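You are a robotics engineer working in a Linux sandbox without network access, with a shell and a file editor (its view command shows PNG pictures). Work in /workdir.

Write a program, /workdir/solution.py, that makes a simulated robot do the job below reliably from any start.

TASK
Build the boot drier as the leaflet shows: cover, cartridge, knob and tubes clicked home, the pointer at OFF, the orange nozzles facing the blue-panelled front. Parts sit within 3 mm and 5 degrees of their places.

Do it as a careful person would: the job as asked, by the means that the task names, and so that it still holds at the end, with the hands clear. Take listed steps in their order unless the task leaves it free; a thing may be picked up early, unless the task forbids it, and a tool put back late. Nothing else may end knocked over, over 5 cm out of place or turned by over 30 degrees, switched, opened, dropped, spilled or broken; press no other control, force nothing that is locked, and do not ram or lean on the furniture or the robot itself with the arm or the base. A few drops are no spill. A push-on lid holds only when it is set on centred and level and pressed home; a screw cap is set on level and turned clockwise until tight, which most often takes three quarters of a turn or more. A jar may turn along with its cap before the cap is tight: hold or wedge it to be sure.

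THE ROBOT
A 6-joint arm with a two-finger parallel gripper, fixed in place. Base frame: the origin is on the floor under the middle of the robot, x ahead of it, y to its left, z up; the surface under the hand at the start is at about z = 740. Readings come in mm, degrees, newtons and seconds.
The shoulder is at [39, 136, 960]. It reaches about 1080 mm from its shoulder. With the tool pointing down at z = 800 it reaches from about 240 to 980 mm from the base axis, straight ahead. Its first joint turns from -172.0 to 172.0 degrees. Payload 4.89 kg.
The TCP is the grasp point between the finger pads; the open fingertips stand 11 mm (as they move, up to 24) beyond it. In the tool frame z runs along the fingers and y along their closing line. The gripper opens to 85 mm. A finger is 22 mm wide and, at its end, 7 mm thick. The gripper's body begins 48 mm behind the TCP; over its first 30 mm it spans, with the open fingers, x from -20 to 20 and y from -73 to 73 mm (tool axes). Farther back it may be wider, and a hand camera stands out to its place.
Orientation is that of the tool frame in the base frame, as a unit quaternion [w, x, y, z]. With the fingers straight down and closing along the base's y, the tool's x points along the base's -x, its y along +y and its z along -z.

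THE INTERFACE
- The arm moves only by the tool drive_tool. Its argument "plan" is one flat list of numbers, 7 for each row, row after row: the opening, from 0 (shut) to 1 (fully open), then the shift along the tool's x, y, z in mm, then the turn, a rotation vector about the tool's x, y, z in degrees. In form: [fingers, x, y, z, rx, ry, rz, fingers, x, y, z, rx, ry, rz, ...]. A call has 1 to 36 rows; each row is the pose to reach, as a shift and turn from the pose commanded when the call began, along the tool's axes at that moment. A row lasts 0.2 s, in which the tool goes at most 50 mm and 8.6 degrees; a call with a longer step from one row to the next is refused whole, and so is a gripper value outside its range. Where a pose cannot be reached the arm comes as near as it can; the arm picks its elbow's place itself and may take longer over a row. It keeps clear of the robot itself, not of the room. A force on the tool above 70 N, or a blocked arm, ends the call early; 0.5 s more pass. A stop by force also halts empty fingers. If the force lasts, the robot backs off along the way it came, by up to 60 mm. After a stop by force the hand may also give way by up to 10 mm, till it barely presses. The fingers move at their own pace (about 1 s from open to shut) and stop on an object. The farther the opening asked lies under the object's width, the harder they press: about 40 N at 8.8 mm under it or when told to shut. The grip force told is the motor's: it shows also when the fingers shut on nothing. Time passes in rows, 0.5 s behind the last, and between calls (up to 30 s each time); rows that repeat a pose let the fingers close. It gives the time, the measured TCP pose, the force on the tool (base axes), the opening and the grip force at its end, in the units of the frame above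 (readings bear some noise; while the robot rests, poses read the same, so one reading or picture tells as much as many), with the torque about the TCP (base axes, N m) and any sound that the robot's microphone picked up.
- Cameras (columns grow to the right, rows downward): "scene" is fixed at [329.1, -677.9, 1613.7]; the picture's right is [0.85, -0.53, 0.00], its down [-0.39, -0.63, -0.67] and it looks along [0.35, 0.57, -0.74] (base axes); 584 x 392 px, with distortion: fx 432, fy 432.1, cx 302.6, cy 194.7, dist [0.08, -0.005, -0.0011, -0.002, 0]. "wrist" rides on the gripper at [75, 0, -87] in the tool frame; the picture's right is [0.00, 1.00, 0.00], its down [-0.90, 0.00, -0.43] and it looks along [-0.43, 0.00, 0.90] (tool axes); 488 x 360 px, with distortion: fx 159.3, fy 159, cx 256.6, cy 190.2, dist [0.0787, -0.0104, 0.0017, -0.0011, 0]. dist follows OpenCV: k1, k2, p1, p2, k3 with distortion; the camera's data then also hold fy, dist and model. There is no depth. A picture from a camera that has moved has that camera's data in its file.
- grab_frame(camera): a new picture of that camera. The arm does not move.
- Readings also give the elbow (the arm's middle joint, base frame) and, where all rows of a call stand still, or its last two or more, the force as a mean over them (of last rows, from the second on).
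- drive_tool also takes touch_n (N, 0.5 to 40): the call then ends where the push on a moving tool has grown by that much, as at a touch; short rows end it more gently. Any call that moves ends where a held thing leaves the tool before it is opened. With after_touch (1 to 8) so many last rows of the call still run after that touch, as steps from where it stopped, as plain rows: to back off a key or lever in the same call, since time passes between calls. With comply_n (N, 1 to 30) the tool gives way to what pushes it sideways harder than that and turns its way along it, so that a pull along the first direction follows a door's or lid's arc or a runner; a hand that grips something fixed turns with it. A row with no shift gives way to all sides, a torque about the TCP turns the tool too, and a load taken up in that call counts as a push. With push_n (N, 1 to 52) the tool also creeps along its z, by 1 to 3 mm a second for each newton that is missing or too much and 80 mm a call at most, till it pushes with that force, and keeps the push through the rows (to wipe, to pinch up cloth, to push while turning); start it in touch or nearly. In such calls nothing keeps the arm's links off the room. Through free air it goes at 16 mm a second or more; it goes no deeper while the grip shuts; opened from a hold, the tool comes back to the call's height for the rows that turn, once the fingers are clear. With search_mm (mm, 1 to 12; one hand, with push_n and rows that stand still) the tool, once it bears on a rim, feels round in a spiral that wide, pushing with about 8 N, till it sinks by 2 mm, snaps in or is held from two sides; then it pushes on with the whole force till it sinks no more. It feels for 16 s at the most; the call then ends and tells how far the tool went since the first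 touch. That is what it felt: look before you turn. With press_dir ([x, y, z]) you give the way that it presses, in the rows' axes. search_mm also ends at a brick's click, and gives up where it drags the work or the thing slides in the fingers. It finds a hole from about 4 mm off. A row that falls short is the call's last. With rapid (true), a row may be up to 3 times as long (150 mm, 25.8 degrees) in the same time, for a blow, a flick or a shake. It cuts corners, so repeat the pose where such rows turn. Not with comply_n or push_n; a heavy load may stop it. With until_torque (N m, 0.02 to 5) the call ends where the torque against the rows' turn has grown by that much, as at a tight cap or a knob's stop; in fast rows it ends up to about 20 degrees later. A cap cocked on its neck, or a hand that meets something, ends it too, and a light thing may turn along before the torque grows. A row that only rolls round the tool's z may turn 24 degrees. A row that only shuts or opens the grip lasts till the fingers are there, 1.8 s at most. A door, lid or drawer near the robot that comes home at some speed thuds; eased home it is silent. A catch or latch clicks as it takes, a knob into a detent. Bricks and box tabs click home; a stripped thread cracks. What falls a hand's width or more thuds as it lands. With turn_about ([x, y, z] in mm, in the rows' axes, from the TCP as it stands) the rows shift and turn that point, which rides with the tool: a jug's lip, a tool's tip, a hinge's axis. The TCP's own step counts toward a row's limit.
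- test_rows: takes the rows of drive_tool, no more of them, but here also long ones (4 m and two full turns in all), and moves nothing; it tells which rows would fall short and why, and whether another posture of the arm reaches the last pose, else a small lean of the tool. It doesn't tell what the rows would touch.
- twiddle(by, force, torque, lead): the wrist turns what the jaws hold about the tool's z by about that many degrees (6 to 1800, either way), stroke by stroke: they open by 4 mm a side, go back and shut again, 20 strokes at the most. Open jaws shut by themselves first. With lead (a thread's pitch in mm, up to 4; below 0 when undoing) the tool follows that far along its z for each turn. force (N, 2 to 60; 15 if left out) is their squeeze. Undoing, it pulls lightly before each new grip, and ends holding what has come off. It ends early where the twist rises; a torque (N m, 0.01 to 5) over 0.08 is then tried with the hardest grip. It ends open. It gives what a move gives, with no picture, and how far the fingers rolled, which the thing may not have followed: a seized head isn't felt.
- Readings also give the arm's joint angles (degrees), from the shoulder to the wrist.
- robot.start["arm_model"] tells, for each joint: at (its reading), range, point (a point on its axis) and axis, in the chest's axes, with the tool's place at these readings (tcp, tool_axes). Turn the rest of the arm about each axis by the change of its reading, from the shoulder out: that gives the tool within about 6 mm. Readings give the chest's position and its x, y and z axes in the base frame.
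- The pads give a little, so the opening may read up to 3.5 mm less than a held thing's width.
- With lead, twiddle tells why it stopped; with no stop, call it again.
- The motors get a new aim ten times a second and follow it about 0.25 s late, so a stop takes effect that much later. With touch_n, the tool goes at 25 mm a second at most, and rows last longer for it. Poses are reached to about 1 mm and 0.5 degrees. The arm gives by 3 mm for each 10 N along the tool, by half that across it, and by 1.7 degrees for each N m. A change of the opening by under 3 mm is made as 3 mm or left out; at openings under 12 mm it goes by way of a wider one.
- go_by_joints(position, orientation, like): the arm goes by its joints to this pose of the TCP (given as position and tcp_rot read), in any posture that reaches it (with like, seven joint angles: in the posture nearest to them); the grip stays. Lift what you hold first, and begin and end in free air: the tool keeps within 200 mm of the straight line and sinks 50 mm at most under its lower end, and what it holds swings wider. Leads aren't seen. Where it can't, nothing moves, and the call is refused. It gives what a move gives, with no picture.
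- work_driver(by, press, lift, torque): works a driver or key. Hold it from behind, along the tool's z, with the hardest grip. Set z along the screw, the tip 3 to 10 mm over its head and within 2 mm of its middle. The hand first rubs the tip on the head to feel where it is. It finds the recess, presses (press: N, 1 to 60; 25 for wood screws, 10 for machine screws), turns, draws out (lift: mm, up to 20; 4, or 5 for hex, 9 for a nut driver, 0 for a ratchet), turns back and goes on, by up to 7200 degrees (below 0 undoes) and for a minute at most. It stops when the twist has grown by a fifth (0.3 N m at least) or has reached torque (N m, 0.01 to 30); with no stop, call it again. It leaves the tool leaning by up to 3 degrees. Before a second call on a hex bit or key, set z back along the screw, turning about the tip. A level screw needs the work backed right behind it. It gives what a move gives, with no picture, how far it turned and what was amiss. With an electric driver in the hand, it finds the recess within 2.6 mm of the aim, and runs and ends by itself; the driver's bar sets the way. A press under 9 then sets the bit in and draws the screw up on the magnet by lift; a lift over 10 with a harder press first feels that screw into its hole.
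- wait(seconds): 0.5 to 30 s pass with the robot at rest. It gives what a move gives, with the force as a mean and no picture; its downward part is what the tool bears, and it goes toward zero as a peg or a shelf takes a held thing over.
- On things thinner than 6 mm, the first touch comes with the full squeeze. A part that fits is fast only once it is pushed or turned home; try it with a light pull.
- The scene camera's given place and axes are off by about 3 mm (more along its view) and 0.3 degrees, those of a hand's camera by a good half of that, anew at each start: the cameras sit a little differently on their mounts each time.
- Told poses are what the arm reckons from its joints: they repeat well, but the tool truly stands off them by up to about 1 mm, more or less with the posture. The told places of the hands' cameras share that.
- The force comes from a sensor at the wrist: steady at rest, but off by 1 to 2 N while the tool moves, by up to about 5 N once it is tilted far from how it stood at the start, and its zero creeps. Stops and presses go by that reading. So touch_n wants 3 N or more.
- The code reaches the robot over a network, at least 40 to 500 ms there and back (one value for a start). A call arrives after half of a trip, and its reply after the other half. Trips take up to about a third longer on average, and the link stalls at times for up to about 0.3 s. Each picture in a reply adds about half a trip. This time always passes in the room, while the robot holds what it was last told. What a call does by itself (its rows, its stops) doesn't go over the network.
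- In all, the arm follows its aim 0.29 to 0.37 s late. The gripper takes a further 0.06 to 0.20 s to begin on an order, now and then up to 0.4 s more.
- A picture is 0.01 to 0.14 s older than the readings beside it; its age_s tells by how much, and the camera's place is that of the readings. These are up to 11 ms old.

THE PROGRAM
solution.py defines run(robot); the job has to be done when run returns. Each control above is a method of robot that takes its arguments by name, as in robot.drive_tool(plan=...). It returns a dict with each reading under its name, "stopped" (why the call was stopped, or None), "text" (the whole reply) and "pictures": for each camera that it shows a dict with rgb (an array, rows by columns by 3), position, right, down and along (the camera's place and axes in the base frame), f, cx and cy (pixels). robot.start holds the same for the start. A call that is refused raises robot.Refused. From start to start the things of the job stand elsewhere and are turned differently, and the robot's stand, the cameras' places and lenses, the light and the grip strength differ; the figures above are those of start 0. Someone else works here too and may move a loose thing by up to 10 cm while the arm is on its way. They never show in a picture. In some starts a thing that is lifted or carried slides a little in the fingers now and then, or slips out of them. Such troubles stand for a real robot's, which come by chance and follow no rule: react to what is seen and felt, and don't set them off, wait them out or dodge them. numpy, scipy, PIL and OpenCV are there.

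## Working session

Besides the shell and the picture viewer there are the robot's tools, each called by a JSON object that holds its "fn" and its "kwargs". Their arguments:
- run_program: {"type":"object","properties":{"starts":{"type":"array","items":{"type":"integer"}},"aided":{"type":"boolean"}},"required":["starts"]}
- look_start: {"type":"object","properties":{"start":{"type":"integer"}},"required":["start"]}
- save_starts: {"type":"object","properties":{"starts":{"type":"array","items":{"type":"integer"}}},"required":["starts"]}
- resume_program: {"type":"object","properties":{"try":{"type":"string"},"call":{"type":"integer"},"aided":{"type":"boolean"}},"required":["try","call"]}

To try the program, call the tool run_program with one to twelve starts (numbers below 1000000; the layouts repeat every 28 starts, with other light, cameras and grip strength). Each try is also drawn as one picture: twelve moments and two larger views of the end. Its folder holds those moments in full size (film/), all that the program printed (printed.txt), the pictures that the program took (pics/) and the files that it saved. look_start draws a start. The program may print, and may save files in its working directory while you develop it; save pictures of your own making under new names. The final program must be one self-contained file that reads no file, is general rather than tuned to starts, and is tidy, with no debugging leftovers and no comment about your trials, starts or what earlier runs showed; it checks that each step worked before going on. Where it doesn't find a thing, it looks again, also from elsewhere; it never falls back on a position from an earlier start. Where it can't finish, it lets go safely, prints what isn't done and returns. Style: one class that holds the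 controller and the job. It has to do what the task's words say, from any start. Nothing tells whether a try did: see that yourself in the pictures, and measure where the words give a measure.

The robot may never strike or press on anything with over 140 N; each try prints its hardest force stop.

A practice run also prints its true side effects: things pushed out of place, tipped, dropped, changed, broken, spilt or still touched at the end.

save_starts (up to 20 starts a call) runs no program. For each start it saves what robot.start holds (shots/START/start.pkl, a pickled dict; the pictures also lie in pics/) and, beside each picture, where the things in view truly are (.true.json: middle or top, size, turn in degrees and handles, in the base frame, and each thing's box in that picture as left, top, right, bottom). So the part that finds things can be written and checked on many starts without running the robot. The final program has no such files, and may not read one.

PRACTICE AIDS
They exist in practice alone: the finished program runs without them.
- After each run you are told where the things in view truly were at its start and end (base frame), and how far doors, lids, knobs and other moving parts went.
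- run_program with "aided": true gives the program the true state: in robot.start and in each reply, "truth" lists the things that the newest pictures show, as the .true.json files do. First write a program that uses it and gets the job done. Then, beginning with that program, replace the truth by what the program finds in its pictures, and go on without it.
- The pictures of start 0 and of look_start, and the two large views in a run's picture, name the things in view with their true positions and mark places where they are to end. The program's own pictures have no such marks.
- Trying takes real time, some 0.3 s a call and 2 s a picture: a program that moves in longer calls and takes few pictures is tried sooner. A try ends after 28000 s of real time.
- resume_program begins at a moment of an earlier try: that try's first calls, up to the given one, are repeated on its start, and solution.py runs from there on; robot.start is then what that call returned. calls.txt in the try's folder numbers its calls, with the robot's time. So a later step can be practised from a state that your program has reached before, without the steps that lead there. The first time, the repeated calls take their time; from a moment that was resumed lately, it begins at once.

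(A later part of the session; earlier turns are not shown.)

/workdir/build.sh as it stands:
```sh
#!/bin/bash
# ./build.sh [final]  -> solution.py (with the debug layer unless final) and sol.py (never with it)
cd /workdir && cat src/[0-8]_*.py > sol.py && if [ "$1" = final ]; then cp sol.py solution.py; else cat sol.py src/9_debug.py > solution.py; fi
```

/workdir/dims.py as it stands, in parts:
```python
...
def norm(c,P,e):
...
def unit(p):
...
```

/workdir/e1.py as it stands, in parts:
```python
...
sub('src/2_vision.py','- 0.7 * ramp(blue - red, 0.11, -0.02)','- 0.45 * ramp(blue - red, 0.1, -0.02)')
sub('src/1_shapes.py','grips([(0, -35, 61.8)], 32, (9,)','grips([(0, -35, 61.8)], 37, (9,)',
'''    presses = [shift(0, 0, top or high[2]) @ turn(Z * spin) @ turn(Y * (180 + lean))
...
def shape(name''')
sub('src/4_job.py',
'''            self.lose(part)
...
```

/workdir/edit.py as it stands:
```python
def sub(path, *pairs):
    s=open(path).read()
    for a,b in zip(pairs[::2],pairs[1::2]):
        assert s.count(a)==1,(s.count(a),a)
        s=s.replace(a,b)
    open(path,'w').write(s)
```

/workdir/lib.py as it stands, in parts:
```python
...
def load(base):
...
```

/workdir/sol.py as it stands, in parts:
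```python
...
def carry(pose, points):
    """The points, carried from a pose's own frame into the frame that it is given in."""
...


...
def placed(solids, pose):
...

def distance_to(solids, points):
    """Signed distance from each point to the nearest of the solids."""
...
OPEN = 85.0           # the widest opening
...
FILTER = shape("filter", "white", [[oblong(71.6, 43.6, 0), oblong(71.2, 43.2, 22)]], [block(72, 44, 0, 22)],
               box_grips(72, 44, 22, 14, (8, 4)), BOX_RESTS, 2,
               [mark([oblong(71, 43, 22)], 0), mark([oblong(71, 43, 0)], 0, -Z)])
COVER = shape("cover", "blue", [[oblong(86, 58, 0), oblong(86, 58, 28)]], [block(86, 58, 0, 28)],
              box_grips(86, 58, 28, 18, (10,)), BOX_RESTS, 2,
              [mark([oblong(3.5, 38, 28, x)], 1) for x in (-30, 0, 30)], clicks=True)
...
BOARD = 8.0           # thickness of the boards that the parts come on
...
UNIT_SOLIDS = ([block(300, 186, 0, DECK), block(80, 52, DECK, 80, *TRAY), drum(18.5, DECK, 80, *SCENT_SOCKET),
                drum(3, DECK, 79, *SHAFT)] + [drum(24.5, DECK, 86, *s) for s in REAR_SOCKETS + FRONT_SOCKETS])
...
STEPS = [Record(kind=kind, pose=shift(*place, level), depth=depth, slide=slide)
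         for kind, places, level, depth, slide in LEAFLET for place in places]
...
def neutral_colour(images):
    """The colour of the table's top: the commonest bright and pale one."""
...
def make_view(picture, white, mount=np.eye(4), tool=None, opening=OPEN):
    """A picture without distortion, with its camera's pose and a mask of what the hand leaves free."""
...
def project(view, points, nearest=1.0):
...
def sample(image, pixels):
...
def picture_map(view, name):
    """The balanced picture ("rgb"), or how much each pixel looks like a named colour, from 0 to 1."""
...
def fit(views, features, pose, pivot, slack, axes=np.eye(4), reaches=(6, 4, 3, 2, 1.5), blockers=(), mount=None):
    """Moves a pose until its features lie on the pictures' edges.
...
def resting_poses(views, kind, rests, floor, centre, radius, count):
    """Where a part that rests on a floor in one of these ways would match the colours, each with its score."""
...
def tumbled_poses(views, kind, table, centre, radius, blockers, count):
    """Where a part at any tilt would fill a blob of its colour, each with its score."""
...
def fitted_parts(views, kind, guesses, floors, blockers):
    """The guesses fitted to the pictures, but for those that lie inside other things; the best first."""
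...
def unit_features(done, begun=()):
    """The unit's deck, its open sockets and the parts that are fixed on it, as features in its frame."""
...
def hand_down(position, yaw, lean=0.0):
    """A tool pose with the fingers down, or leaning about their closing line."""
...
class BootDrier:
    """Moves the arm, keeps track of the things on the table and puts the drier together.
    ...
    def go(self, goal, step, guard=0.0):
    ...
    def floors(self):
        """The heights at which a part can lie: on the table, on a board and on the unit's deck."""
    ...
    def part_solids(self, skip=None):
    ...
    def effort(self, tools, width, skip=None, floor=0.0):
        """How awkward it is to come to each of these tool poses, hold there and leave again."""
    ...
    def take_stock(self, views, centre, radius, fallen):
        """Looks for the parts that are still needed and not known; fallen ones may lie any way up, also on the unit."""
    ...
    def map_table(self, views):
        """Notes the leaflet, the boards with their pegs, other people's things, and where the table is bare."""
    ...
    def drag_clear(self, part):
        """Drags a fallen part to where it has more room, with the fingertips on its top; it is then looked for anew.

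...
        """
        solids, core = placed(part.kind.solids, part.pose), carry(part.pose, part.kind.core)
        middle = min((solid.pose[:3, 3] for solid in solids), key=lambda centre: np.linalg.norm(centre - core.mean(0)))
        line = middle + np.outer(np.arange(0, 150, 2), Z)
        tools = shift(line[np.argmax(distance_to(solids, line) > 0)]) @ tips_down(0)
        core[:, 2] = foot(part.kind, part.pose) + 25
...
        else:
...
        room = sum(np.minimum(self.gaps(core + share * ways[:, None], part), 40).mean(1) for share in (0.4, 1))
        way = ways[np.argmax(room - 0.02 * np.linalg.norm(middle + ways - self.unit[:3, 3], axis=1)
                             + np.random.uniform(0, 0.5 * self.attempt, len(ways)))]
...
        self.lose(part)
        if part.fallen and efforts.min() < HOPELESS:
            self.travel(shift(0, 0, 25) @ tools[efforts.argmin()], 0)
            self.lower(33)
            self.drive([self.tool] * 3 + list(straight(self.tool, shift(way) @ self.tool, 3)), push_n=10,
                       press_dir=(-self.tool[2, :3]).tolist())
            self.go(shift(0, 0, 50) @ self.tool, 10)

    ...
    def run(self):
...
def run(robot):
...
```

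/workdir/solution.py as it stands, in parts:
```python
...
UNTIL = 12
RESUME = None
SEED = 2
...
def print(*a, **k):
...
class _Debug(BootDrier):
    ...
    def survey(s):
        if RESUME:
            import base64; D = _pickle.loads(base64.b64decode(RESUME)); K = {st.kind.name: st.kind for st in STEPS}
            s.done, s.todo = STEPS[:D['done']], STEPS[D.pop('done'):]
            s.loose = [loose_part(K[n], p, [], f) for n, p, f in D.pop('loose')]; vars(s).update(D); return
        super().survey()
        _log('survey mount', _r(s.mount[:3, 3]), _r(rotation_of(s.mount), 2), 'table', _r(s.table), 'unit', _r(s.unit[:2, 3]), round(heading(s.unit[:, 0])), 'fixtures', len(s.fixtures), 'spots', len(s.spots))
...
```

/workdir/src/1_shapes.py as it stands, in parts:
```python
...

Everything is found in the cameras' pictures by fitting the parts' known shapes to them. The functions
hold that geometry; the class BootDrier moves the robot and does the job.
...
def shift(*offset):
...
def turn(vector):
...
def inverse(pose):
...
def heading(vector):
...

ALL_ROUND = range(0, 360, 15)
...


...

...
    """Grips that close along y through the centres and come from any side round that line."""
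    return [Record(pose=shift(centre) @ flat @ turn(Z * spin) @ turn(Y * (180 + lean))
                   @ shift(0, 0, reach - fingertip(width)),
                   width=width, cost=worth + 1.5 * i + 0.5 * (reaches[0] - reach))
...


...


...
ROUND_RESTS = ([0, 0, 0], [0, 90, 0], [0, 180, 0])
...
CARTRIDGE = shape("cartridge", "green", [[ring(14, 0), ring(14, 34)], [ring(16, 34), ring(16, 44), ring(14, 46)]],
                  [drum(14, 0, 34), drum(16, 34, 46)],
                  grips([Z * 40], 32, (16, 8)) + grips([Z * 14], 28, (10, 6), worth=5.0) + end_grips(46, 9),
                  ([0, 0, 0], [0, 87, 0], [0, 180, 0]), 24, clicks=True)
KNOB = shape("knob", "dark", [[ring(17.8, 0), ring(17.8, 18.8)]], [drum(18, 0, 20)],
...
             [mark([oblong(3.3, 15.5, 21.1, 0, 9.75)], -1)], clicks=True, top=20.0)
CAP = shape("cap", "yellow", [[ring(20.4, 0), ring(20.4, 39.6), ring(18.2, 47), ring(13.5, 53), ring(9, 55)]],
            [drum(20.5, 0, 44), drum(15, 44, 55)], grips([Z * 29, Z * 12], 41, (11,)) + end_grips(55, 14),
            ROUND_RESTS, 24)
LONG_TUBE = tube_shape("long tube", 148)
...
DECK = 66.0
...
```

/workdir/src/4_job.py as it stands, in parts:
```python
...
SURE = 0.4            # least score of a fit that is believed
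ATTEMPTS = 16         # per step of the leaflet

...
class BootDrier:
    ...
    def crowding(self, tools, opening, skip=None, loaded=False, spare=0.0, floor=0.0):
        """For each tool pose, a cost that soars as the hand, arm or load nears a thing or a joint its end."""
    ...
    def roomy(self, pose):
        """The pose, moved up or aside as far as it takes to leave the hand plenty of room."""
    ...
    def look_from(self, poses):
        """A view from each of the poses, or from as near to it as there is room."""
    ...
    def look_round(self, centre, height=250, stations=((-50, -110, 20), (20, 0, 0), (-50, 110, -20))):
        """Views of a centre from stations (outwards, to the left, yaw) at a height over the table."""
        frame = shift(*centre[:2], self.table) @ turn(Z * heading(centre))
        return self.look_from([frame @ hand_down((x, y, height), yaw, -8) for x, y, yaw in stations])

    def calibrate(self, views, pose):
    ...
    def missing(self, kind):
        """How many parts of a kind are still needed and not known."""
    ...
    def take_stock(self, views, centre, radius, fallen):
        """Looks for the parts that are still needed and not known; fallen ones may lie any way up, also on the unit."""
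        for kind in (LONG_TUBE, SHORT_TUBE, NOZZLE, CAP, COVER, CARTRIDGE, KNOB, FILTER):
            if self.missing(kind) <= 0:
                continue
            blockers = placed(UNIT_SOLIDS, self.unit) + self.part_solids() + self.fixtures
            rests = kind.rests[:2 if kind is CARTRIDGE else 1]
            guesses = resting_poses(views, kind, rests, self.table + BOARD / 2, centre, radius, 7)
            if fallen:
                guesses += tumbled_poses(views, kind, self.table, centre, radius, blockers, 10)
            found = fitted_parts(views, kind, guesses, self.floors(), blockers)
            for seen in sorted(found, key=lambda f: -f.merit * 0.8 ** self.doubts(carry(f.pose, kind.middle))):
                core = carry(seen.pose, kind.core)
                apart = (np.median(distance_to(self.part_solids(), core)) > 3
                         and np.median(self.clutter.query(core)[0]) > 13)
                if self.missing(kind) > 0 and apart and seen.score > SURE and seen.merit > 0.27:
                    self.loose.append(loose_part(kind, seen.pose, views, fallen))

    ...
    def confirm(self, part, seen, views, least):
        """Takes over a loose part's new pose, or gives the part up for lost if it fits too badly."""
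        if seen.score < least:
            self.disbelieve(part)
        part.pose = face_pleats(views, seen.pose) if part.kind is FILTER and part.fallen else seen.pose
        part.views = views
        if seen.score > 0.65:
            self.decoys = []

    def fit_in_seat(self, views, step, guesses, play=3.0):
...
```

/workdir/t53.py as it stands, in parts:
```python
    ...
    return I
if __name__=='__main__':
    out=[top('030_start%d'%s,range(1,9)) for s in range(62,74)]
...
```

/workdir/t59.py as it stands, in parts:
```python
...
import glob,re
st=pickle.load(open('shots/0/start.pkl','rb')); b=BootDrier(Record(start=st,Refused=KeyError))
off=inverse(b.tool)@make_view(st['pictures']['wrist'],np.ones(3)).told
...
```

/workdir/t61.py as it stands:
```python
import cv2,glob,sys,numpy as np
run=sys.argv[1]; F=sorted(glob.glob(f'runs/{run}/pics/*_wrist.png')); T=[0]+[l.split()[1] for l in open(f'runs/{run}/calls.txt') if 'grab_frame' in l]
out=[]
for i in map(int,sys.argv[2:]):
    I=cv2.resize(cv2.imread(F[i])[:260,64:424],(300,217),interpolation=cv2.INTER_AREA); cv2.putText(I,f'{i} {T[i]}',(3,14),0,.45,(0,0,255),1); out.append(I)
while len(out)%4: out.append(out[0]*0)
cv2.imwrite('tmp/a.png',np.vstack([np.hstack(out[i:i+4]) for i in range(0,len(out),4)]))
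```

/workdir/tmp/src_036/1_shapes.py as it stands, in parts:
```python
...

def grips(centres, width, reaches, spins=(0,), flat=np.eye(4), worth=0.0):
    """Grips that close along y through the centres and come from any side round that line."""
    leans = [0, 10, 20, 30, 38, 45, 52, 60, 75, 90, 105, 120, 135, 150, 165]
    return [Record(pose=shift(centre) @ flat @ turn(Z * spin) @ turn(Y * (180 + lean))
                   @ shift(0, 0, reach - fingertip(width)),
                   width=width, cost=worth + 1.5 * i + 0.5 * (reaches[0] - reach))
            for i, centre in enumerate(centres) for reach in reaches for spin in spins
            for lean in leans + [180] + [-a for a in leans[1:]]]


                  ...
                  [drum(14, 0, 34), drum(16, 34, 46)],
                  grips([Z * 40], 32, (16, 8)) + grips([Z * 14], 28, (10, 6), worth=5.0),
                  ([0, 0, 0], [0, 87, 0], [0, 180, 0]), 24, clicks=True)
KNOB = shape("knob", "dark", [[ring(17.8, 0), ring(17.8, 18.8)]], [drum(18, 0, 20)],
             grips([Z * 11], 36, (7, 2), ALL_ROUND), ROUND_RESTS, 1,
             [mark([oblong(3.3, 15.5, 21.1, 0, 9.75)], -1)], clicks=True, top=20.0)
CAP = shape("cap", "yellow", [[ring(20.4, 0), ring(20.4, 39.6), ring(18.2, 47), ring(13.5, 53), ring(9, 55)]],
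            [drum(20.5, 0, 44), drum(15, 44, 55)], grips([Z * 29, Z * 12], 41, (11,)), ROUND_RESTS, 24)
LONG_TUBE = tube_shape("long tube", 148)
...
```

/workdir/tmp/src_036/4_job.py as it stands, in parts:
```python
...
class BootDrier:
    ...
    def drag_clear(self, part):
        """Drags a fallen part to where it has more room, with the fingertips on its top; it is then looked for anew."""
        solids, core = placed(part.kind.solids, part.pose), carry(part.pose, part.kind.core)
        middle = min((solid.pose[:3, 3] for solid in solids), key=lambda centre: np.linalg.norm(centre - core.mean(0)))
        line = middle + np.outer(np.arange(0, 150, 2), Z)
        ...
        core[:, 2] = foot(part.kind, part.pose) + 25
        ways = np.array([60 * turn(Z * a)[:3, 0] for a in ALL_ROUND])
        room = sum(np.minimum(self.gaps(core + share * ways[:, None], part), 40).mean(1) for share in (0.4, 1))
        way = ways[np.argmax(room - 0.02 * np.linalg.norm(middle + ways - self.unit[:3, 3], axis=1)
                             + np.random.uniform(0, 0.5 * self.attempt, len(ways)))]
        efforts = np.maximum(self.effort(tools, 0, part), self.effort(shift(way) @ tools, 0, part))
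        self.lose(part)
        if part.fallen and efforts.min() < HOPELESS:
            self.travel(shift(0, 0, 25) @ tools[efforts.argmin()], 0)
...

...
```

{"fn": "resume_program", "kwargs": {"try": "036_start114", "call": 357, "aided": true}}

```text
start 114: the program ran to its end; ended at 898 s after 13 calls; force stops 0; side effects: none; picture: runs/037_start114/film.png
truly, at the start (base frame, mm): blower unit middle [496.0, -286.0, 783.0], turned -162.0 degrees; orange boot nozzle middle [591.0, 21.0, 788.0], turned -86.0 degrees; orange boot nozzle middle [630.0, -632.0, 788.0], turned -98.0 degrees; yellow glove cap middle [580.0, -45.0, 775.0], turned 37.0 degrees; yellow glove cap middle [549.0, -618.0, 775.0], turned -87.0 degrees; air filter middle [329.0, -525.0, 751.0], turned 91.0 degrees; long tube middle [683.0, 28.0, 822.0], turned -86.0 degrees; long tube middle [721.0, -645.0, 822.0], turned -98.0 degrees; short tube middle [688.0, -46.0, 792.0], turned -86.0 degrees; short tube middle [732.0, -572.0, 792.0], turned -98.0 degrees; blue filter cover middle [471.0, -25.0, 762.0], turned -86.0 degrees; green scent cartridge middle [579.0, -549.0, 771.0], turned -98.0 degrees; timer knob middle [510.0, -539.0, 758.0], turned -98.0 degrees; cover board middle [571.0, -17.0, 752.0], turned -86.0 degrees
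truly, at the end (base frame, mm): blower unit middle [496.0, -286.0, 783.0], turned -162.0 degrees; orange boot nozzle middle [606.0, -287.0, 976.0], turned -161.0 degrees; orange boot nozzle middle [405.0, -351.0, 976.0], turned -162.0 degrees; yellow glove cap middle [587.0, -204.0, 904.0], turned -25.0 degrees; yellow glove cap middle [609.0, -375.0, 761.0], turned -76.0 degrees; air filter middle [509.0, -328.0, 817.0], turned -162.0 degrees; long tube middle [611.0, -304.0, 880.0], turned -115.0 degrees; long tube middle [411.0, -367.0, 880.0], turned -102.0 degrees; short tube middle [587.0, -204.0, 850.0], turned -97.0 degrees; short tube middle [374.0, -272.0, 850.0], turned -138.0 degrees; blue filter cover middle [509.0, -329.0, 820.0], turned -162.0 degrees; green scent cartridge middle [516.0, -232.0, 829.0], turned -78.0 degrees; timer knob middle [448.0, -254.0, 816.0], turned -162.0 degrees; filter board middle [613.0, -592.0, 752.0], turned -98.0 degrees; leaflet middle [879.0, -300.0, 873.0], turned -90.0 degrees; handle board middle [510.0, -780.0, 813.0], turned 0.0 degrees
[[0.22, -0.97, -0.12], [-0.84, -0.26, 0.48], [-0.5, -0.0, -0.87]] [612.9, -375.3, 806.9] [[604.0, -372.0, 760.0]]
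9 [615.4, -385.1, 805.5] [-1.3, -0.7, 7.2] [[606.0, -377.0, 760.0]]
18 [618.8, -392.7, 799.6] [0.1, -0.7, 3.4] [[607.0, -375.0, 760.0]]
27 [621.4, -400.8, 795.7] [0.4, -0.7, 4.1] [[608.0, -376.0, 760.0]]
36 [624.1, -410.5, 793.1] [-1.0, -1.5, 7.3] [[610.0, -381.0, 760.0]]
45 [626.9, -417.7, 782.4] [-0.5, 0.2, 0.2] [[609.0, -375.0, 761.0]]
54 [629.4, -426.5, 768.2] [0.0, 0.0, 0.0] [[609.0, -375.0, 761.0]]
```

```bash
cd /workdir
cp -r src tmp/src_036; cp tmp/sol_036.py solution.py
python3 - <<'E'
from edit import sub
sub('src/1_shapes.py',
'''ALL_ROUND = range(0, 360, 15)
''','''ALL_ROUND = range(0, 360, 15)
LEANS = [0, 180] + [side * a for a in (10, 20, 30, 38, 45, 52, 60, 75, 90, 105, 120, 135, 150, 165) for side in (1, -1)]
''',
'''def grips(centres, width, reaches, spins=(0,), flat=np.eye(4), worth=0.0):''',
'''def grips(centres, width, reaches, spins=(0,), flat=np.eye(4), worth=0.0, leans=LEANS):''',
'''    leans = [0, 10, 20, 30, 38, 45, 52, 60, 75, 90, 105, 120, 135, 150, 165]
''','',
'''            for i, centre in enumerate(centres) for reach in reaches for spin in spins
            for lean in leans + [180] + [-a for a in leans[1:]]]
''','''            for i, centre in enumerate(centres) for reach in reaches for spin in spins for lean in leans]


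def end_grips(length, reach, leans=(0,)):
    """Grips from end to end of a round part, for when it lies with its side against something."""
    return grips([Z * length / 2], length, (reach,), (0, 180), turn(X * 90), worth=15.0, leans=leans)
''',
'''grips([Z * 14], 28, (10, 6), worth=5.0),''','''grips([Z * 14], 28, (10, 6), worth=5.0) + end_grips(46, 9),''',
'''grips([Z * 11], 36, (7, 2), ALL_ROUND), ROUND_RESTS, 1,''','''grips([Z * 11], 36, (7, 2), ALL_ROUND) + end_grips(21, 10, ALL_ROUND), ROUND_RESTS, 1,''',
'''grips([Z * 29, Z * 12], 41, (11,)), ROUND_RESTS, 24)''','''grips([Z * 29, Z * 12], 41, (11,)) + end_grips(55, 14),
            ROUND_RESTS, 24)''')
sub('src/4_job.py',
'''        """Drags a fallen part to where it has more room, with the fingertips on its top; it is then looked for anew."""
''','''        """Drags a fallen part to where it has more room, with the fingertips on its top; it is then looked for anew.

        A round part that lies on its side would roll out from under them, so it is dragged lengthways.
        """
''',
'''        ways = np.array([60 * turn(Z * a)[:3, 0] for a in ALL_ROUND])
''','''        if len(part.kind.symmetries) > 2 and abs(part.pose[2, 2]) < 0.3:
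            length, bearings = 110, heading(part.pose[:3, 2]) + np.array([-5, 0, 5, 175, 180, 185])
        else:
            length, bearings = 60, ALL_ROUND
        ways = np.array([length * turn(Z * a)[:3, 0] for a in bearings])
''',
'''        efforts = np.maximum(self.effort(tools, 0, part), self.effort(shift(way) @ tools, 0, part))
''','''        efforts = np.max([self.effort(shift(share * way) @ tools, 0, part) for share in (0, 0.5, 1)], axis=0)
''')
E
cat > mk114.py <<'E'
# mk114.py [noend]: debug solution.py that takes up 036_start114 at call 357 (state rebuilt from its pictures)
import subprocess,sys,os; subprocess.run('./build.sh')
from sol import *; from dev import *
import glob,base64
if not os.path.exists('tmp/s114.pkl'):
    st=pickle.load(open('shots/0/start.pkl','rb')); b=BootDrier(Record(start=st,Refused=KeyError))
    off=inverse(b.tool)@make_view(st['pictures']['wrist'],np.ones(3)).told
    F=sorted(glob.glob('runs/036_start114/pics/*_wrist.png'))
    white=neutral_colour([make_view(pic(f),np.ones(3)).raw for f in F[1:9]])
    V=[make_view(pic(f),white,np.eye(4),make_view(pic(f),white).told@inverse(off)) for f in F[1:12]]
    seen=fit(V,unit_features([]),shift(496,-286,740)@turn(Z*-162),Z*DECK,(5,5,3,.01,.01,3),reaches=(6,4,3,2,1.5,1.5),mount=np.eye(4))
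    b.unit,b.table=seen.pose,seen.pose[2,3]; b.take_stock(V[:8],b.unit[:3,3],640,False); b.map_table(V[:8]); print(seen.score,len(b.loose))
    pickle.dump(dict(white=white,mount=seen.mount,table=b.table,unit=b.unit,done=11,fixtures=b.fixtures,clutter=b.clutter,boards=b.boards,spots=b.spots,loose=[],bearing=heading(b.unit[:3,3]),last_seen=np.array([604.,-372,760])),open('tmp/s114.pkl','wb'))
s=open('solution.py').read().replace('RESUME = None','RESUME = '+repr(base64.b64encode(open('tmp/s114.pkl','rb').read())))
s=s.replace("vars(s).update(D); return","vars(s).update(D); s.opening = 0; s.go(shift(0, 0, 50) @ s.tool, 10); return")
if len(sys.argv)>1: s=s.replace(' + end_grips(55, 14)','')
open('solution.py','w').write(s)
print([(k.name,sum(g.cost>=15 for g in k.grips),len(k.grips)) for k in (CAP,CARTRIDGE,KNOB)])
E
python3 mk114.py; awk 'length > 120 {print FILENAME": "FNR}' src/[1-4]*.py
```

```text
0.6366360072491001 12
[('cap', 2, 62), ('cartridge', 2, 122), ('knob', 48, 1488)]
```

{"fn": "resume_program", "kwargs": {"try": "036_start114", "call": 357, "aided": true}}

```text
start 114: the program ran to its end; ended at 1159 s after 93 calls; force stops 0; side effects: none; picture: runs/038_start114/film.png
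truly, at the start (base frame, mm): blower unit middle [496.0, -286.0, 783.0], turned -162.0 degrees; orange boot nozzle middle [591.0, 21.0, 788.0], turned -86.0 degrees; orange boot nozzle middle [630.0, -632.0, 788.0], turned -98.0 degrees; yellow glove cap middle [580.0, -45.0, 775.0], turned 37.0 degrees; yellow glove cap middle [549.0, -618.0, 775.0], turned -87.0 degrees; air filter middle [329.0, -525.0, 751.0], turned 91.0 degrees; long tube middle [683.0, 28.0, 822.0], turned -86.0 degrees; long tube middle [721.0, -645.0, 822.0], turned -98.0 degrees; short tube middle [688.0, -46.0, 792.0], turned -86.0 degrees; short tube middle [732.0, -572.0, 792.0], turned -98.0 degrees; blue filter cover middle [471.0, -25.0, 762.0], turned -86.0 degrees; green scent cartridge middle [579.0, -549.0, 771.0], turned -98.0 degrees; timer knob middle [510.0, -539.0, 758.0], turned -98.0 degrees; cover board middle [571.0, -17.0, 752.0], turned -86.0 degrees
truly, at the end (base frame, mm): blower unit middle [496.0, -286.0, 783.0], turned -162.0 degrees; orange boot nozzle middle [606.0, -287.0, 976.0], turned -161.0 degrees; orange boot nozzle middle [405.0, -351.0, 976.0], turned -162.0 degrees; yellow glove cap middle [587.0, -204.0, 904.0], turned -25.0 degrees; yellow glove cap middle [373.0, -272.0, 904.0], turned 163.0 degrees; air filter middle [509.0, -328.0, 817.0], turned -162.0 degrees; long tube middle [611.0, -304.0, 880.0], turned -115.0 degrees; long tube middle [411.0, -367.0, 880.0], turned -102.0 degrees; short tube middle [587.0, -204.0, 850.0], turned -97.0 degrees; short tube middle [374.0, -272.0, 850.0], turned -138.0 degrees; blue filter cover middle [509.0, -329.0, 820.0], turned -162.0 degrees; green scent cartridge middle [516.0, -232.0, 829.0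], turned -78.0 degrees; timer knob middle [448.0, -254.0, 816.0], turned -162.0 degrees
The boot drier is built.
```

```bash
cd /workdir; d=$(ls -d runs/*_start114 | tail -1); echo $d; cut -c1-170 $d/log.txt | head -45
```

```text
runs/038_start114
 890.3 c1 STEP 11 cap 0
 917.2 c14 stock p3 [('cap', [604.0, -368.0, 761.0], 90, '')]
 964.7 c29   study p7 cap best 0.72 moved [1.1, -2.6, 0.0] err [1.3, 0.2, 1.1] yaw 0.5 tilt 90.0/91
 964.7 c29 plan cap tcp [-0.0, -6.6, 27.5] w55 lean 15 effort 20 joints [-49.0, 43.0, 86.0, 13.0, 8.0, 150.0] STOPOVER 6.6s
 997.3 c34   inspect p8 cap [0.73, 0.73, 0.34, 0.4, 0.39, 0.41, 0.81] moved [-0.2, -0.3, 0.0] err [1.1, -0.1, 1.1] yaw 0.4 tilt 90.0/91
1004.4 c37   closed 54.5
1024.6 c43   held p9 [0.76, 0.78, 0.77, 0.78] w 54.5 change [-0.4, 0.1, 0.3] [0.0, -0.0, -0.3] err [0.8, -0.5, 0.5] yaw 0.3 tilt 89.8/91
1028.1 c45   lower aside 6.0 above 0.1 tilt 0.5 twist 0.0 lean 0 -> aside 1.2 above 0.2 tilt 0.5 twist 0.0 lean 0 [0.6, 1.1, 0.7]
1031.6 c48   inspect p10 cap [0.38, 0.36, 0.42, 0.36, 0.36, 0.32, 0.41] moved [2.1, -2.0, 7.1] err [4.0, 7.9, 8.1] yaw -1.3 tilt 90.0/90
1031.6 c48 STEP 11 cap 1
1083.2 c64   study p14 cap best 0.74 moved [-2.3, -7.4, -8.0] err [1.7, 0.5, 0.0] yaw -179.9 tilt 90.0/90
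1083.2 c64 plan cap tcp [1.9, 7.2, 38.5] w41 lean 52 effort 13 joints [-60.0, 52.0, 78.0, 33.0, -43.0, 47.0] direct 0.8s
1104.2 c68   inspect p15 cap [0.73, 0.73, 0.31, 0.47, 0.39, 0.24, 0.82] moved [0.6, 0.6, -0.0] err [2.3, 1.2, 0.0] yaw -179.8 tilt 90.0/90
1110.9 c71   closed 40.5
1127.9 c77   held p16 [0.82, 0.85, 0.64, 0.84] w 40.5 change [1.1, 1.3, -0.1] [-0.1, -0.0, 1.3] err [1.8, 1.1, 1.5] yaw -175.6 tilt 0.8/0
1127.9 c77   unit p16 [0.76] moved [0.2, 0.2, -0.4] 0.06 err [1.0, 0.9, 0.3] yaw -0.4 tilt 0.0/0
1132.9 c79   lower aside 0.4 above 24.1 tilt 0.5 twist 0.0 lean 38 -> aside 0.5 above 0.8 tilt 0.4 twist 0.0 lean 38 [1.6, 1.9, 0.4]
1136.4 c82   unit p17 [0.77] moved [-0.2, 0.3, 0.1] -0.22 err [0.9, 1.1, 0.5] yaw -0.6 tilt 0.0/0
1136.4 c82   seat p17 [0.84] aside 0.3 above 0.8 tilt 0.2 twist 0.0  err [1.8, 1.5, 0.8] yaw 35.5 tilt 0.2/0
1149.9 c91 REVIEW [0.68, 0.1, 0.13, 0.84, 0.84, 0.81, 0.51, 0.43, 0.37, 0.36, 0.28, 0.27, 0.24, 0.27, 0.27, 0.3, 0.3, 0.32, 0.33, 0.34, 0.35, 0.34, 0.35, 0.38, 0.4, 0.41,
1159.4 c93 The boot drier is built.
1159.4 c93 END 12
```

```bash
cd /workdir; python3 mk114.py noend
```

```text
[('cap', 2, 62), ('cartridge', 2, 122), ('knob', 48, 1488)]
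```

{"fn": "resume_program", "kwargs": {"try": "036_start114", "call": 357, "aided": true}}

```text
start 114: the program ran to its end; ended at 1474 s after 195 calls; force stops 0; side effects: none; picture: runs/039_start114/film.png
truly, at the start (base frame, mm): blower unit middle [496.0, -286.0, 783.0], turned -162.0 degrees; orange boot nozzle middle [591.0, 21.0, 788.0], turned -86.0 degrees; orange boot nozzle middle [630.0, -632.0, 788.0], turned -98.0 degrees; yellow glove cap middle [580.0, -45.0, 775.0], turned 37.0 degrees; yellow glove cap middle [549.0, -618.0, 775.0], turned -87.0 degrees; air filter middle [329.0, -525.0, 751.0], turned 91.0 degrees; long tube middle [683.0, 28.0, 822.0], turned -86.0 degrees; long tube middle [721.0, -645.0, 822.0], turned -98.0 degrees; short tube middle [688.0, -46.0, 792.0], turned -86.0 degrees; short tube middle [732.0, -572.0, 792.0], turned -98.0 degrees; blue filter cover middle [471.0, -25.0, 762.0], turned -86.0 degrees; green scent cartridge middle [579.0, -549.0, 771.0], turned -98.0 degrees; timer knob middle [510.0, -539.0, 758.0], turned -98.0 degrees; cover board middle [571.0, -17.0, 752.0], turned -86.0 degrees
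truly, at the end (base frame, mm): blower unit middle [496.0, -286.0, 783.0], turned -162.0 degrees; orange boot nozzle middle [606.0, -287.0, 976.0], turned -161.0 degrees; orange boot nozzle middle [405.0, -351.0, 976.0], turned -162.0 degrees; yellow glove cap middle [587.0, -204.0, 904.0], turned -25.0 degrees; yellow glove cap middle [373.0, -272.0, 904.0], turned -112.0 degrees; air filter middle [509.0, -328.0, 817.0], turned -162.0 degrees; long tube middle [611.0, -303.0, 880.0], turned -115.0 degrees; long tube middle [411.0, -367.0, 880.0], turned -102.0 degrees; short tube middle [587.0, -204.0, 850.0], turned -97.0 degrees; short tube middle [374.0, -272.0, 850.0], turned -138.0 degrees; blue filter cover middle [509.0, -328.0, 820.0], turned -162.0 degrees; green scent cartridge middle [516.0, -232.0, 829.0], turned -78.0 degrees; timer knob middle [448.0, -254.0, 816.0], turned -162.0 degrees
The boot drier is built.
```

```bash
cd /workdir; d=$(ls -d runs/*_start114 | tail -1); echo $d; grep -E "STEP|DRAG|study|TROUBLE|plan|END|stopped" $d/log.txt | cut -c1-150 | head -40
```

```text
runs/039_start114
 890.3 c1 STEP 11 cap 0
 963.9 c29   study p7 cap best 0.72 moved [6.2, 2.1, -21.7] err [1.1, 0.4, 1.1] yaw -179.9 tilt 90.0/91
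 963.9 c29   DRAG from [605.0, -371.0, 761.0]
1007.1 c38   DRAG end [721.0, -363.0, 826.0]
1007.1 c38 TROUBLE there was no room to take the cap
1007.1 c38 STEP 11 cap 1
1080.7 c66   study p14 cap best 0.78 moved [4.2, 1.6, -8.0] err [0.6, 1.0, 1.1] yaw -90.5 tilt 90.0/90
1080.7 c66   DRAG from [682.0, -342.0, 761.0]
1119.2 c73   DRAG end [615.0, -421.0, 821.0]
1119.2 c73 TROUBLE there was no room to take the cap
1119.2 c73 STEP 11 cap 2
1185.1 c99   study p21 cap best 0.72 moved [-0.1, 0.1, 0.0] err [1.5, 0.6, 1.1] yaw -179.9 tilt 90.0/90
1185.1 c99   DRAG from [631.0, -363.0, 761.0]
1232.7 c108   DRAG end [747.0, -364.0, 852.0]
1232.7 c108 TROUBLE there was no room to take the cap
1232.7 c108 STEP 11 cap 3
1299.6 c135   study p28 cap best 0.82 moved [0.7, 0.3, 0.0] err [1.4, 0.7, 1.0] yaw 0.6 tilt 90.0/90
1299.6 c135 plan cap tcp [10.5, 6.1, 29.0] w41 lean 15 effort 7 joints [-41.0, 55.0, 61.0, 11.0, 10.0, 49.0] STOPOVER 5.6s
1351.2 c152 STEP 11 cap 4
1402.2 c168   study p35 cap best 0.79 moved [-0.7, -0.6, 0.0] err [1.7, 0.1, 0.1] yaw 179.9 tilt 90.0/90
1402.2 c168 plan cap tcp [6.1, -6.1, 37.6] w41 lean 45 effort 11 joints [-80.0, 45.0, 130.0, -44.0, 11.0, 11.0] direct 0.8s
1473.5 c195 END 12
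```

```bash
cd /workdir; ./build.sh final; python3 t61.py 036_start115 18 19 20 21 22 23 33 44 55 56 57 58
```

```text
(no output)
```

View /workdir/tmp/a.png

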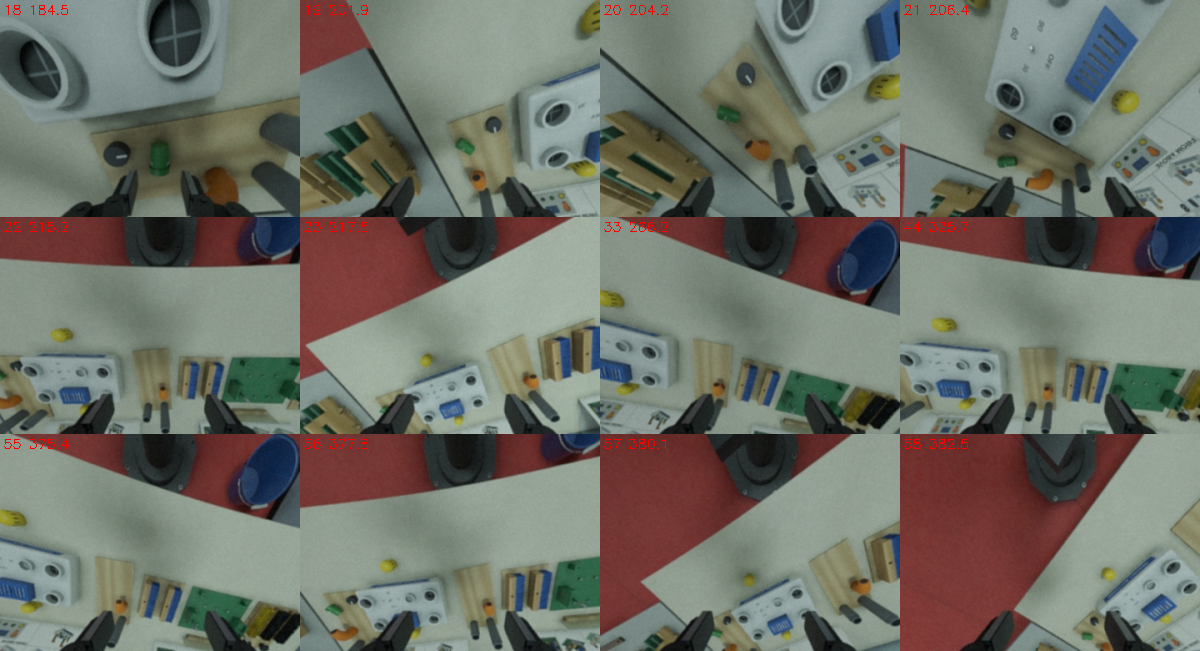

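```bash
cd /workdir; cat > t62.py <<'E'
from sol import *; from dev import *
import glob
def rebuild(run,x,y,yaw):
    st=pickle.load(open('shots/0/start.pkl','rb')); b=BootDrier(Record(start=st,Refused=KeyError))
    off=inverse(b.tool)@make_view(st['pictures']['wrist'],np.ones(3)).told
    F=sorted(glob.glob(f'runs/{run}/pics/*_wrist.png'))
    white=neutral_colour([make_view(pic(f),np.ones(3)).raw for f in F[1:9]])
    view=lambda i,w=OPEN: make_view(pic(F[i]),white,b.mount,make_view(pic(F[i]),white).told@inverse(off),w)
    V=[view(i) for i in range(1,12)]
    seen=fit(V,unit_features([]),shift(x,y,740)@turn(Z*yaw),Z*DECK,(5,5,3,.01,.01,3),reaches=(6,4,3,2,1.5,1.5),mount=np.eye(4))
    b.unit,b.table,b.mount=seen.pose,seen.pose[2,3],seen.mount; b.take_stock(V[:8],b.unit[:3,3],640,False); b.map_table(V[:8])
    return b,view
def report(b,views,kind,centre,radius,n=4):
    blockers = placed(UNIT_SOLIDS, b.unit) + b.part_solids() + b.fixtures
    G = resting_poses(views, kind, kind.rests[:2 if kind is CARTRIDGE else 1], b.table + BOARD / 2, centre, radius, 7)+tumbled_poses(views, kind, b.table, centre, radius, blockers, 10)
    print('guesses',[(round(float(s),2),carry(p,kind.middle).round().tolist()) for s,p in sorted(G,key=lambda g:-g[0])[:n]])
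    for s in fitted_parts(views, kind, G, b.floors(), blockers)[:n]:
        core=carry(s.pose,kind.core); print('  ',carry(s.pose,kind.middle).round(),'score %.2f merit %.2f parts %.0f clutter %.0f'%(s.score,s.merit,np.median(distance_to(b.part_solids(),core)),np.median(b.clutter.query(core)[0])))
if __name__=='__main__':
    b,view=rebuild('036_start115',644,-303,-90)
    c=[p for p in b.loose if p.kind is CARTRIDGE][0]; print(carry(c.pose,CARTRIDGE.middle).round())
    b.loose=[p for p in b.loose if p.kind not in (FILTER,COVER,CARTRIDGE)]; b.done,b.todo=STEPS[:2],STEPS[2:]
    report(b,[view(i) for i in (19,20,21)],CARTRIDGE,c.pose[:3,3],260)
    report(b,[view(i) for i in range(22,30)],CARTRIDGE,b.unit[:3,3],640)
E
python3 t62.py
```

```text
[ 662. -529.  764.]
guesses [(0.92, [632.0, -595.0, 764.0]), (0.79, [634.0, -590.0, 767.0]), (0.79, [630.0, -598.0, 760.0]), (0.66, [509.0, -809.0, 786.0])]
   [ 632. -594.  764.] score 0.84 merit 0.78 parts 66 clutter 8
   [ 632. -594.  764.] score 0.84 merit 0.67 parts 66 clutter 8
   [ 636. -592.  764.] score 0.47 merit 0.37 parts 65 clutter 10
   [ 511. -808.  788.] score 0.31 merit 0.21 parts 278 clutter 6
guesses [(0.9, [633.0, -597.0, 762.0]), (0.76, [632.0, -599.0, 760.0]), (0.73, [749.0, 307.0, 753.0]), (0.72, [748.0, 340.0, 752.0])]
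   [ 632. -594.  764.] score 0.82 merit 0.62 parts 66 clutter 8
   [ 625. -595.  769.] score 0.55 merit 0.50 parts 68 clutter 9
   [ 624. -595.  771.] score 0.58 merit 0.41 parts 66 clutter 8
   [ 508. -806.  791.] score 0.41 merit 0.25 parts 279 clutter 6
```

```bash
cd /workdir; cat > t63.py <<'E'
from t62 import *
b,view=rebuild('036_start115',644,-303,-90)
P=b.clutter.data; near=P[np.linalg.norm(P-[632,-594,764],axis=1)<70]; print(len(P),len(near),near.min(0).round(),near.max(0).round())
out=[]
for i in (3,4,5,6,18,20):
    v=view(i); I=np.clip(picture_map(v,'rgb')*170,0,255).astype(np.uint8)[...,::-1].copy(); k=3; I=cv2.resize(I,None,fx=k,fy=k)
    for u in project(v,near): cv2.circle(I,(int(u[0]*k),int(u[1]*k)),1,(255,0,255),-1)
    c=project(v,np.array([645.,-565,760]))*k; J=cv2.getRectSubPix(I,(300,260),(float(c[0]),float(c[1]))); cv2.putText(J,str(i),(3,14),0,.5,(0,0,255),1); out.append(J)
cv2.imwrite('tmp/a.png',np.vstack([np.hstack(out[:3]),np.hstack(out[3:])]))
E
python3 t63.py
```

```text
2599 17 [ 609. -604.  758.] [ 637. -589.  770.]
```

View /workdir/tmp/a.png

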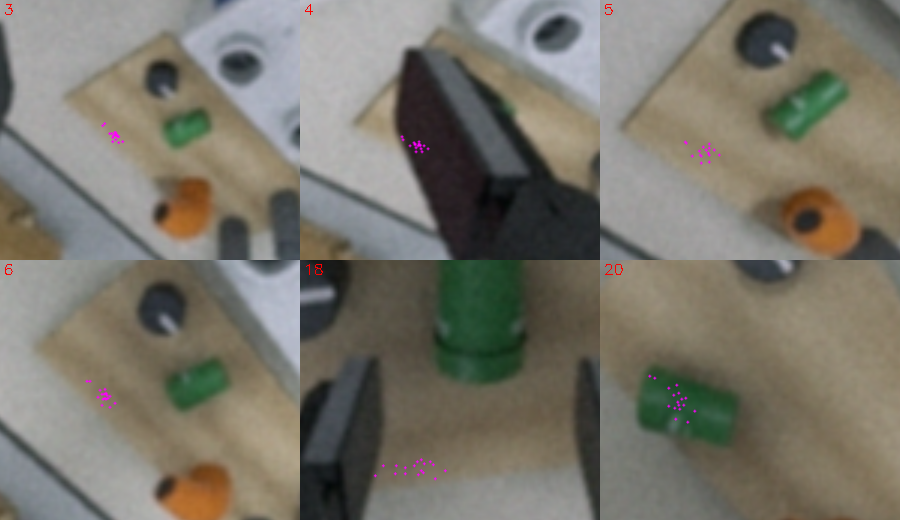

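```bash
cd /workdir; python3 - <<'E'
from edit import sub
sub('src/4_job.py',
'''                apart = (np.median(distance_to(self.part_solids(), core)) > 3
                         and np.median(self.clutter.query(core)[0]) > 13)
                if self.missing(kind) > 0 and apart and seen.score > SURE and seen.merit > 0.27:
''','''                apart = np.median(distance_to(self.part_solids(), core)) > 3
                least = SURE if np.median(self.clutter.query(core)[0]) > 13 else CERTAIN
                if self.missing(kind) > 0 and apart and seen.score > least and seen.merit > 0.27:
''',
'''        if seen.score > 0.65:
            self.decoys = []
''','''        if seen.score > CERTAIN:
            points = self.clutter.data
            self.clutter = cKDTree(points[distance_to(placed(part.kind.solids, part.pose), points) > 4])
            self.decoys = []
''',
'''ATTEMPTS = 16 ''','''CERTAIN = 0.65        # least score of a fit that overrules what was seen at its place before
ATTEMPTS = 16 ''')
E
./build.sh final; python3 t61.py 036_start116 $(seq 64 6 154)
```

```text
(no output)
```

View /workdir/tmp/a.png

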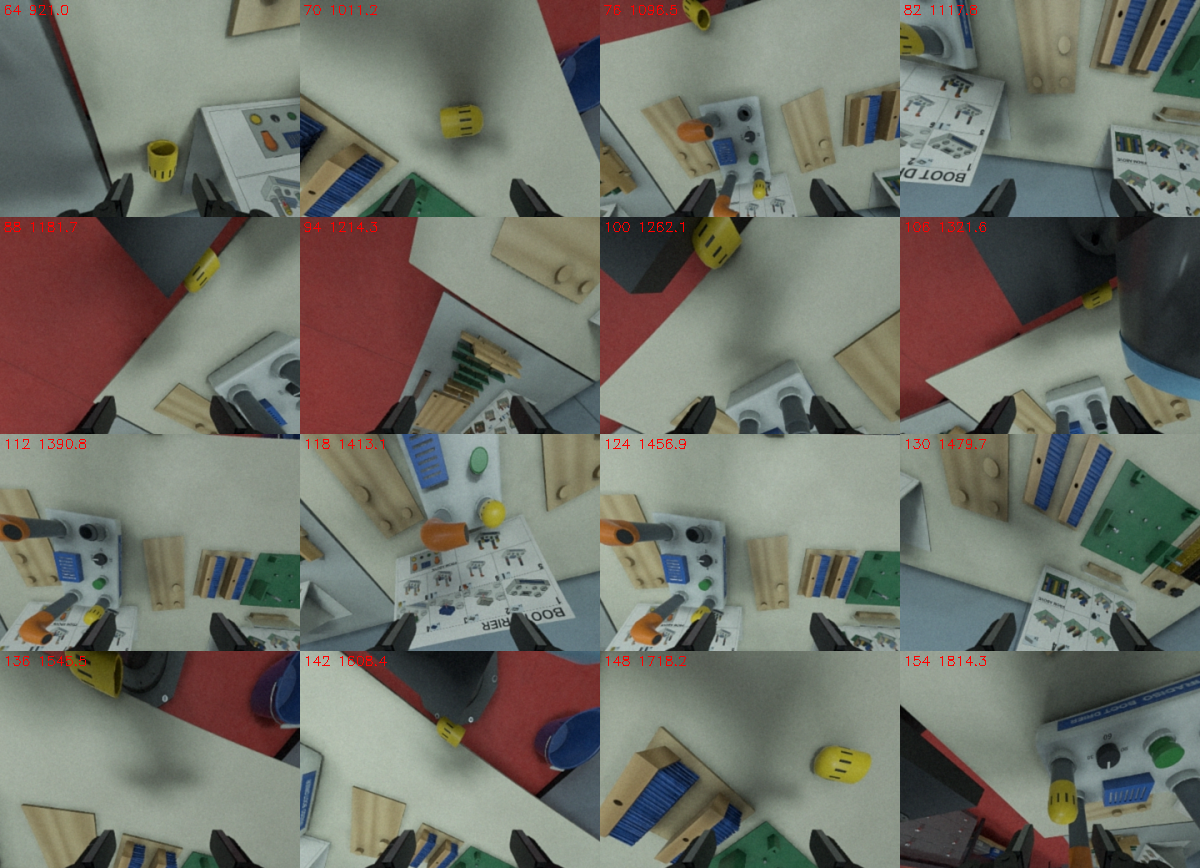

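```bash
cd /workdir; python3 - <<'E'
from edit import sub
sub('src/4_job.py',
'''        """Views of a centre from stations (outwards, to the left, yaw) at a height over the table."""
        frame = shift(*centre[:2], self.table) @ turn(Z * heading(centre))
        return self.look_from([frame @ hand_down((x, y, height), yaw, -8) for x, y, yaw in stations])
''','''        """Views of a centre from stations (outwards, to the left, yaw); near the robot the hand leans inwards."""
        frame = shift(*centre[:2], self.table) @ turn(Z * heading(centre))
        lean = np.interp(np.hypot(*centre[:2]), (260, 400), (25, -8))
        return self.look_from([frame @ hand_down((x, y, height), yaw, lean) for x, y, yaw in stations])
''')
E
./build.sh final; cat > t64.py <<'E'
from t62 import *
b,view=rebuild('036_start116',538,-197,177); b.loose=[]; b.done,b.todo=STEPS[:11],STEPS[11:]
for idx in ((74,75,76),(86,87,88),(99,100,101),(141,142,143)):
    try: report(b,[view(i) for i in idx],CAP,np.array([250,50,760.]),300,1)
    except Exception as e: print(e)
st=pickle.load(open('shots/0/start.pkl','rb')); b0=BootDrier(Record(start=st,Refused=KeyError)); v=make_view(st['pictures']['wrist'],np.ones(3),np.eye(4),b0.tool); off=inverse(b0.tool)@v.told
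for c in ((190,-60),(200,120),(270,0),(330,-100)):
    c=np.array([*c,760.]); frame=shift(*c[:2],b.table)@turn(Z*heading(c))
    for lean in (-8,np.interp(np.hypot(*c[:2]),(260,400),(25,-8))):
        R=[]
        for h,S in ((130,((35,-100,0),(-70,0,0),(35,100,0),(25,0,0))),(250,((-50,-110,20),(20,0,0),(-50,110,-20)))):
            for x,y,yaw in S:
                T=b.roomy(frame@hand_down((x,y,h),yaw,lean)); v.pose=T@off
                R.append('%d%%@%d/%d'%(100*sample(v.free,project(v,CAP.core-CAP.middle+c)).mean(),np.linalg.norm(v.pose[:3,3]-c),b.crowding(T[None],OPEN)[0]))
        print(c[:2],round(lean),*R)
E
python3 t64.py
```

```text
guesses [(0.62, [197.0, -203.0, 766.0])]
   [ 197. -202.  776.] score 0.72 merit 0.44 parts 221 clutter 307
guesses [(0.83, [185.0, -150.0, 757.0])]
   [ 181. -154.  761.] score 0.28 merit 0.23 parts 240 clutter 278
guesses [(0.77, [185.0, -96.0, 760.0])]
   [181. -97. 761.] score 0.32 merit 0.25 parts 236 clutter 254
guesses [(0.93, [181.0, 121.0, 761.0])]
   [181. 122. 758.] score 0.67 merit 0.62 parts 346 clutter 268
[190. -60.] -8 100%@272/1 100%@342/6 84%@273/1 42%@254/0 100%@369/0 100%@319/0 100%@410/0
[190. -60.] 25 100%@243/0 100%@329/0 100%@254/0 100%@231/0 0%@407/0 100%@343/0 73%@373/0
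[200. 120.] -8 100%@283/0 100%@338/0 100%@243/0 88%@242/0 100%@424/0 100%@310/0 100%@449/6
[200. 120.] 25 100%@243/0 100%@246/0 100%@224/0 100%@226/0 100%@357/0 100%@341/0 100%@348/0
[270.   0.] -8 100%@257/0 100%@355/0 100%@256/0 100%@239/0 100%@362/0 100%@307/0 100%@369/0
[270.   0.] 23 100%@242/0 100%@220/0 100%@241/0 100%@220/0 93%@363/0 100%@340/0 90%@362/0
[ 330. -100.] -8 100%@282/0 100%@245/0 100%@240/0 100%@244/0 100%@361/0 100%@313/0 100%@352/0
[ 330. -100.] 5 100%@268/0 100%@243/0 100%@229/0 100%@208/0 100%@368/0 100%@327/0 100%@367/0
```

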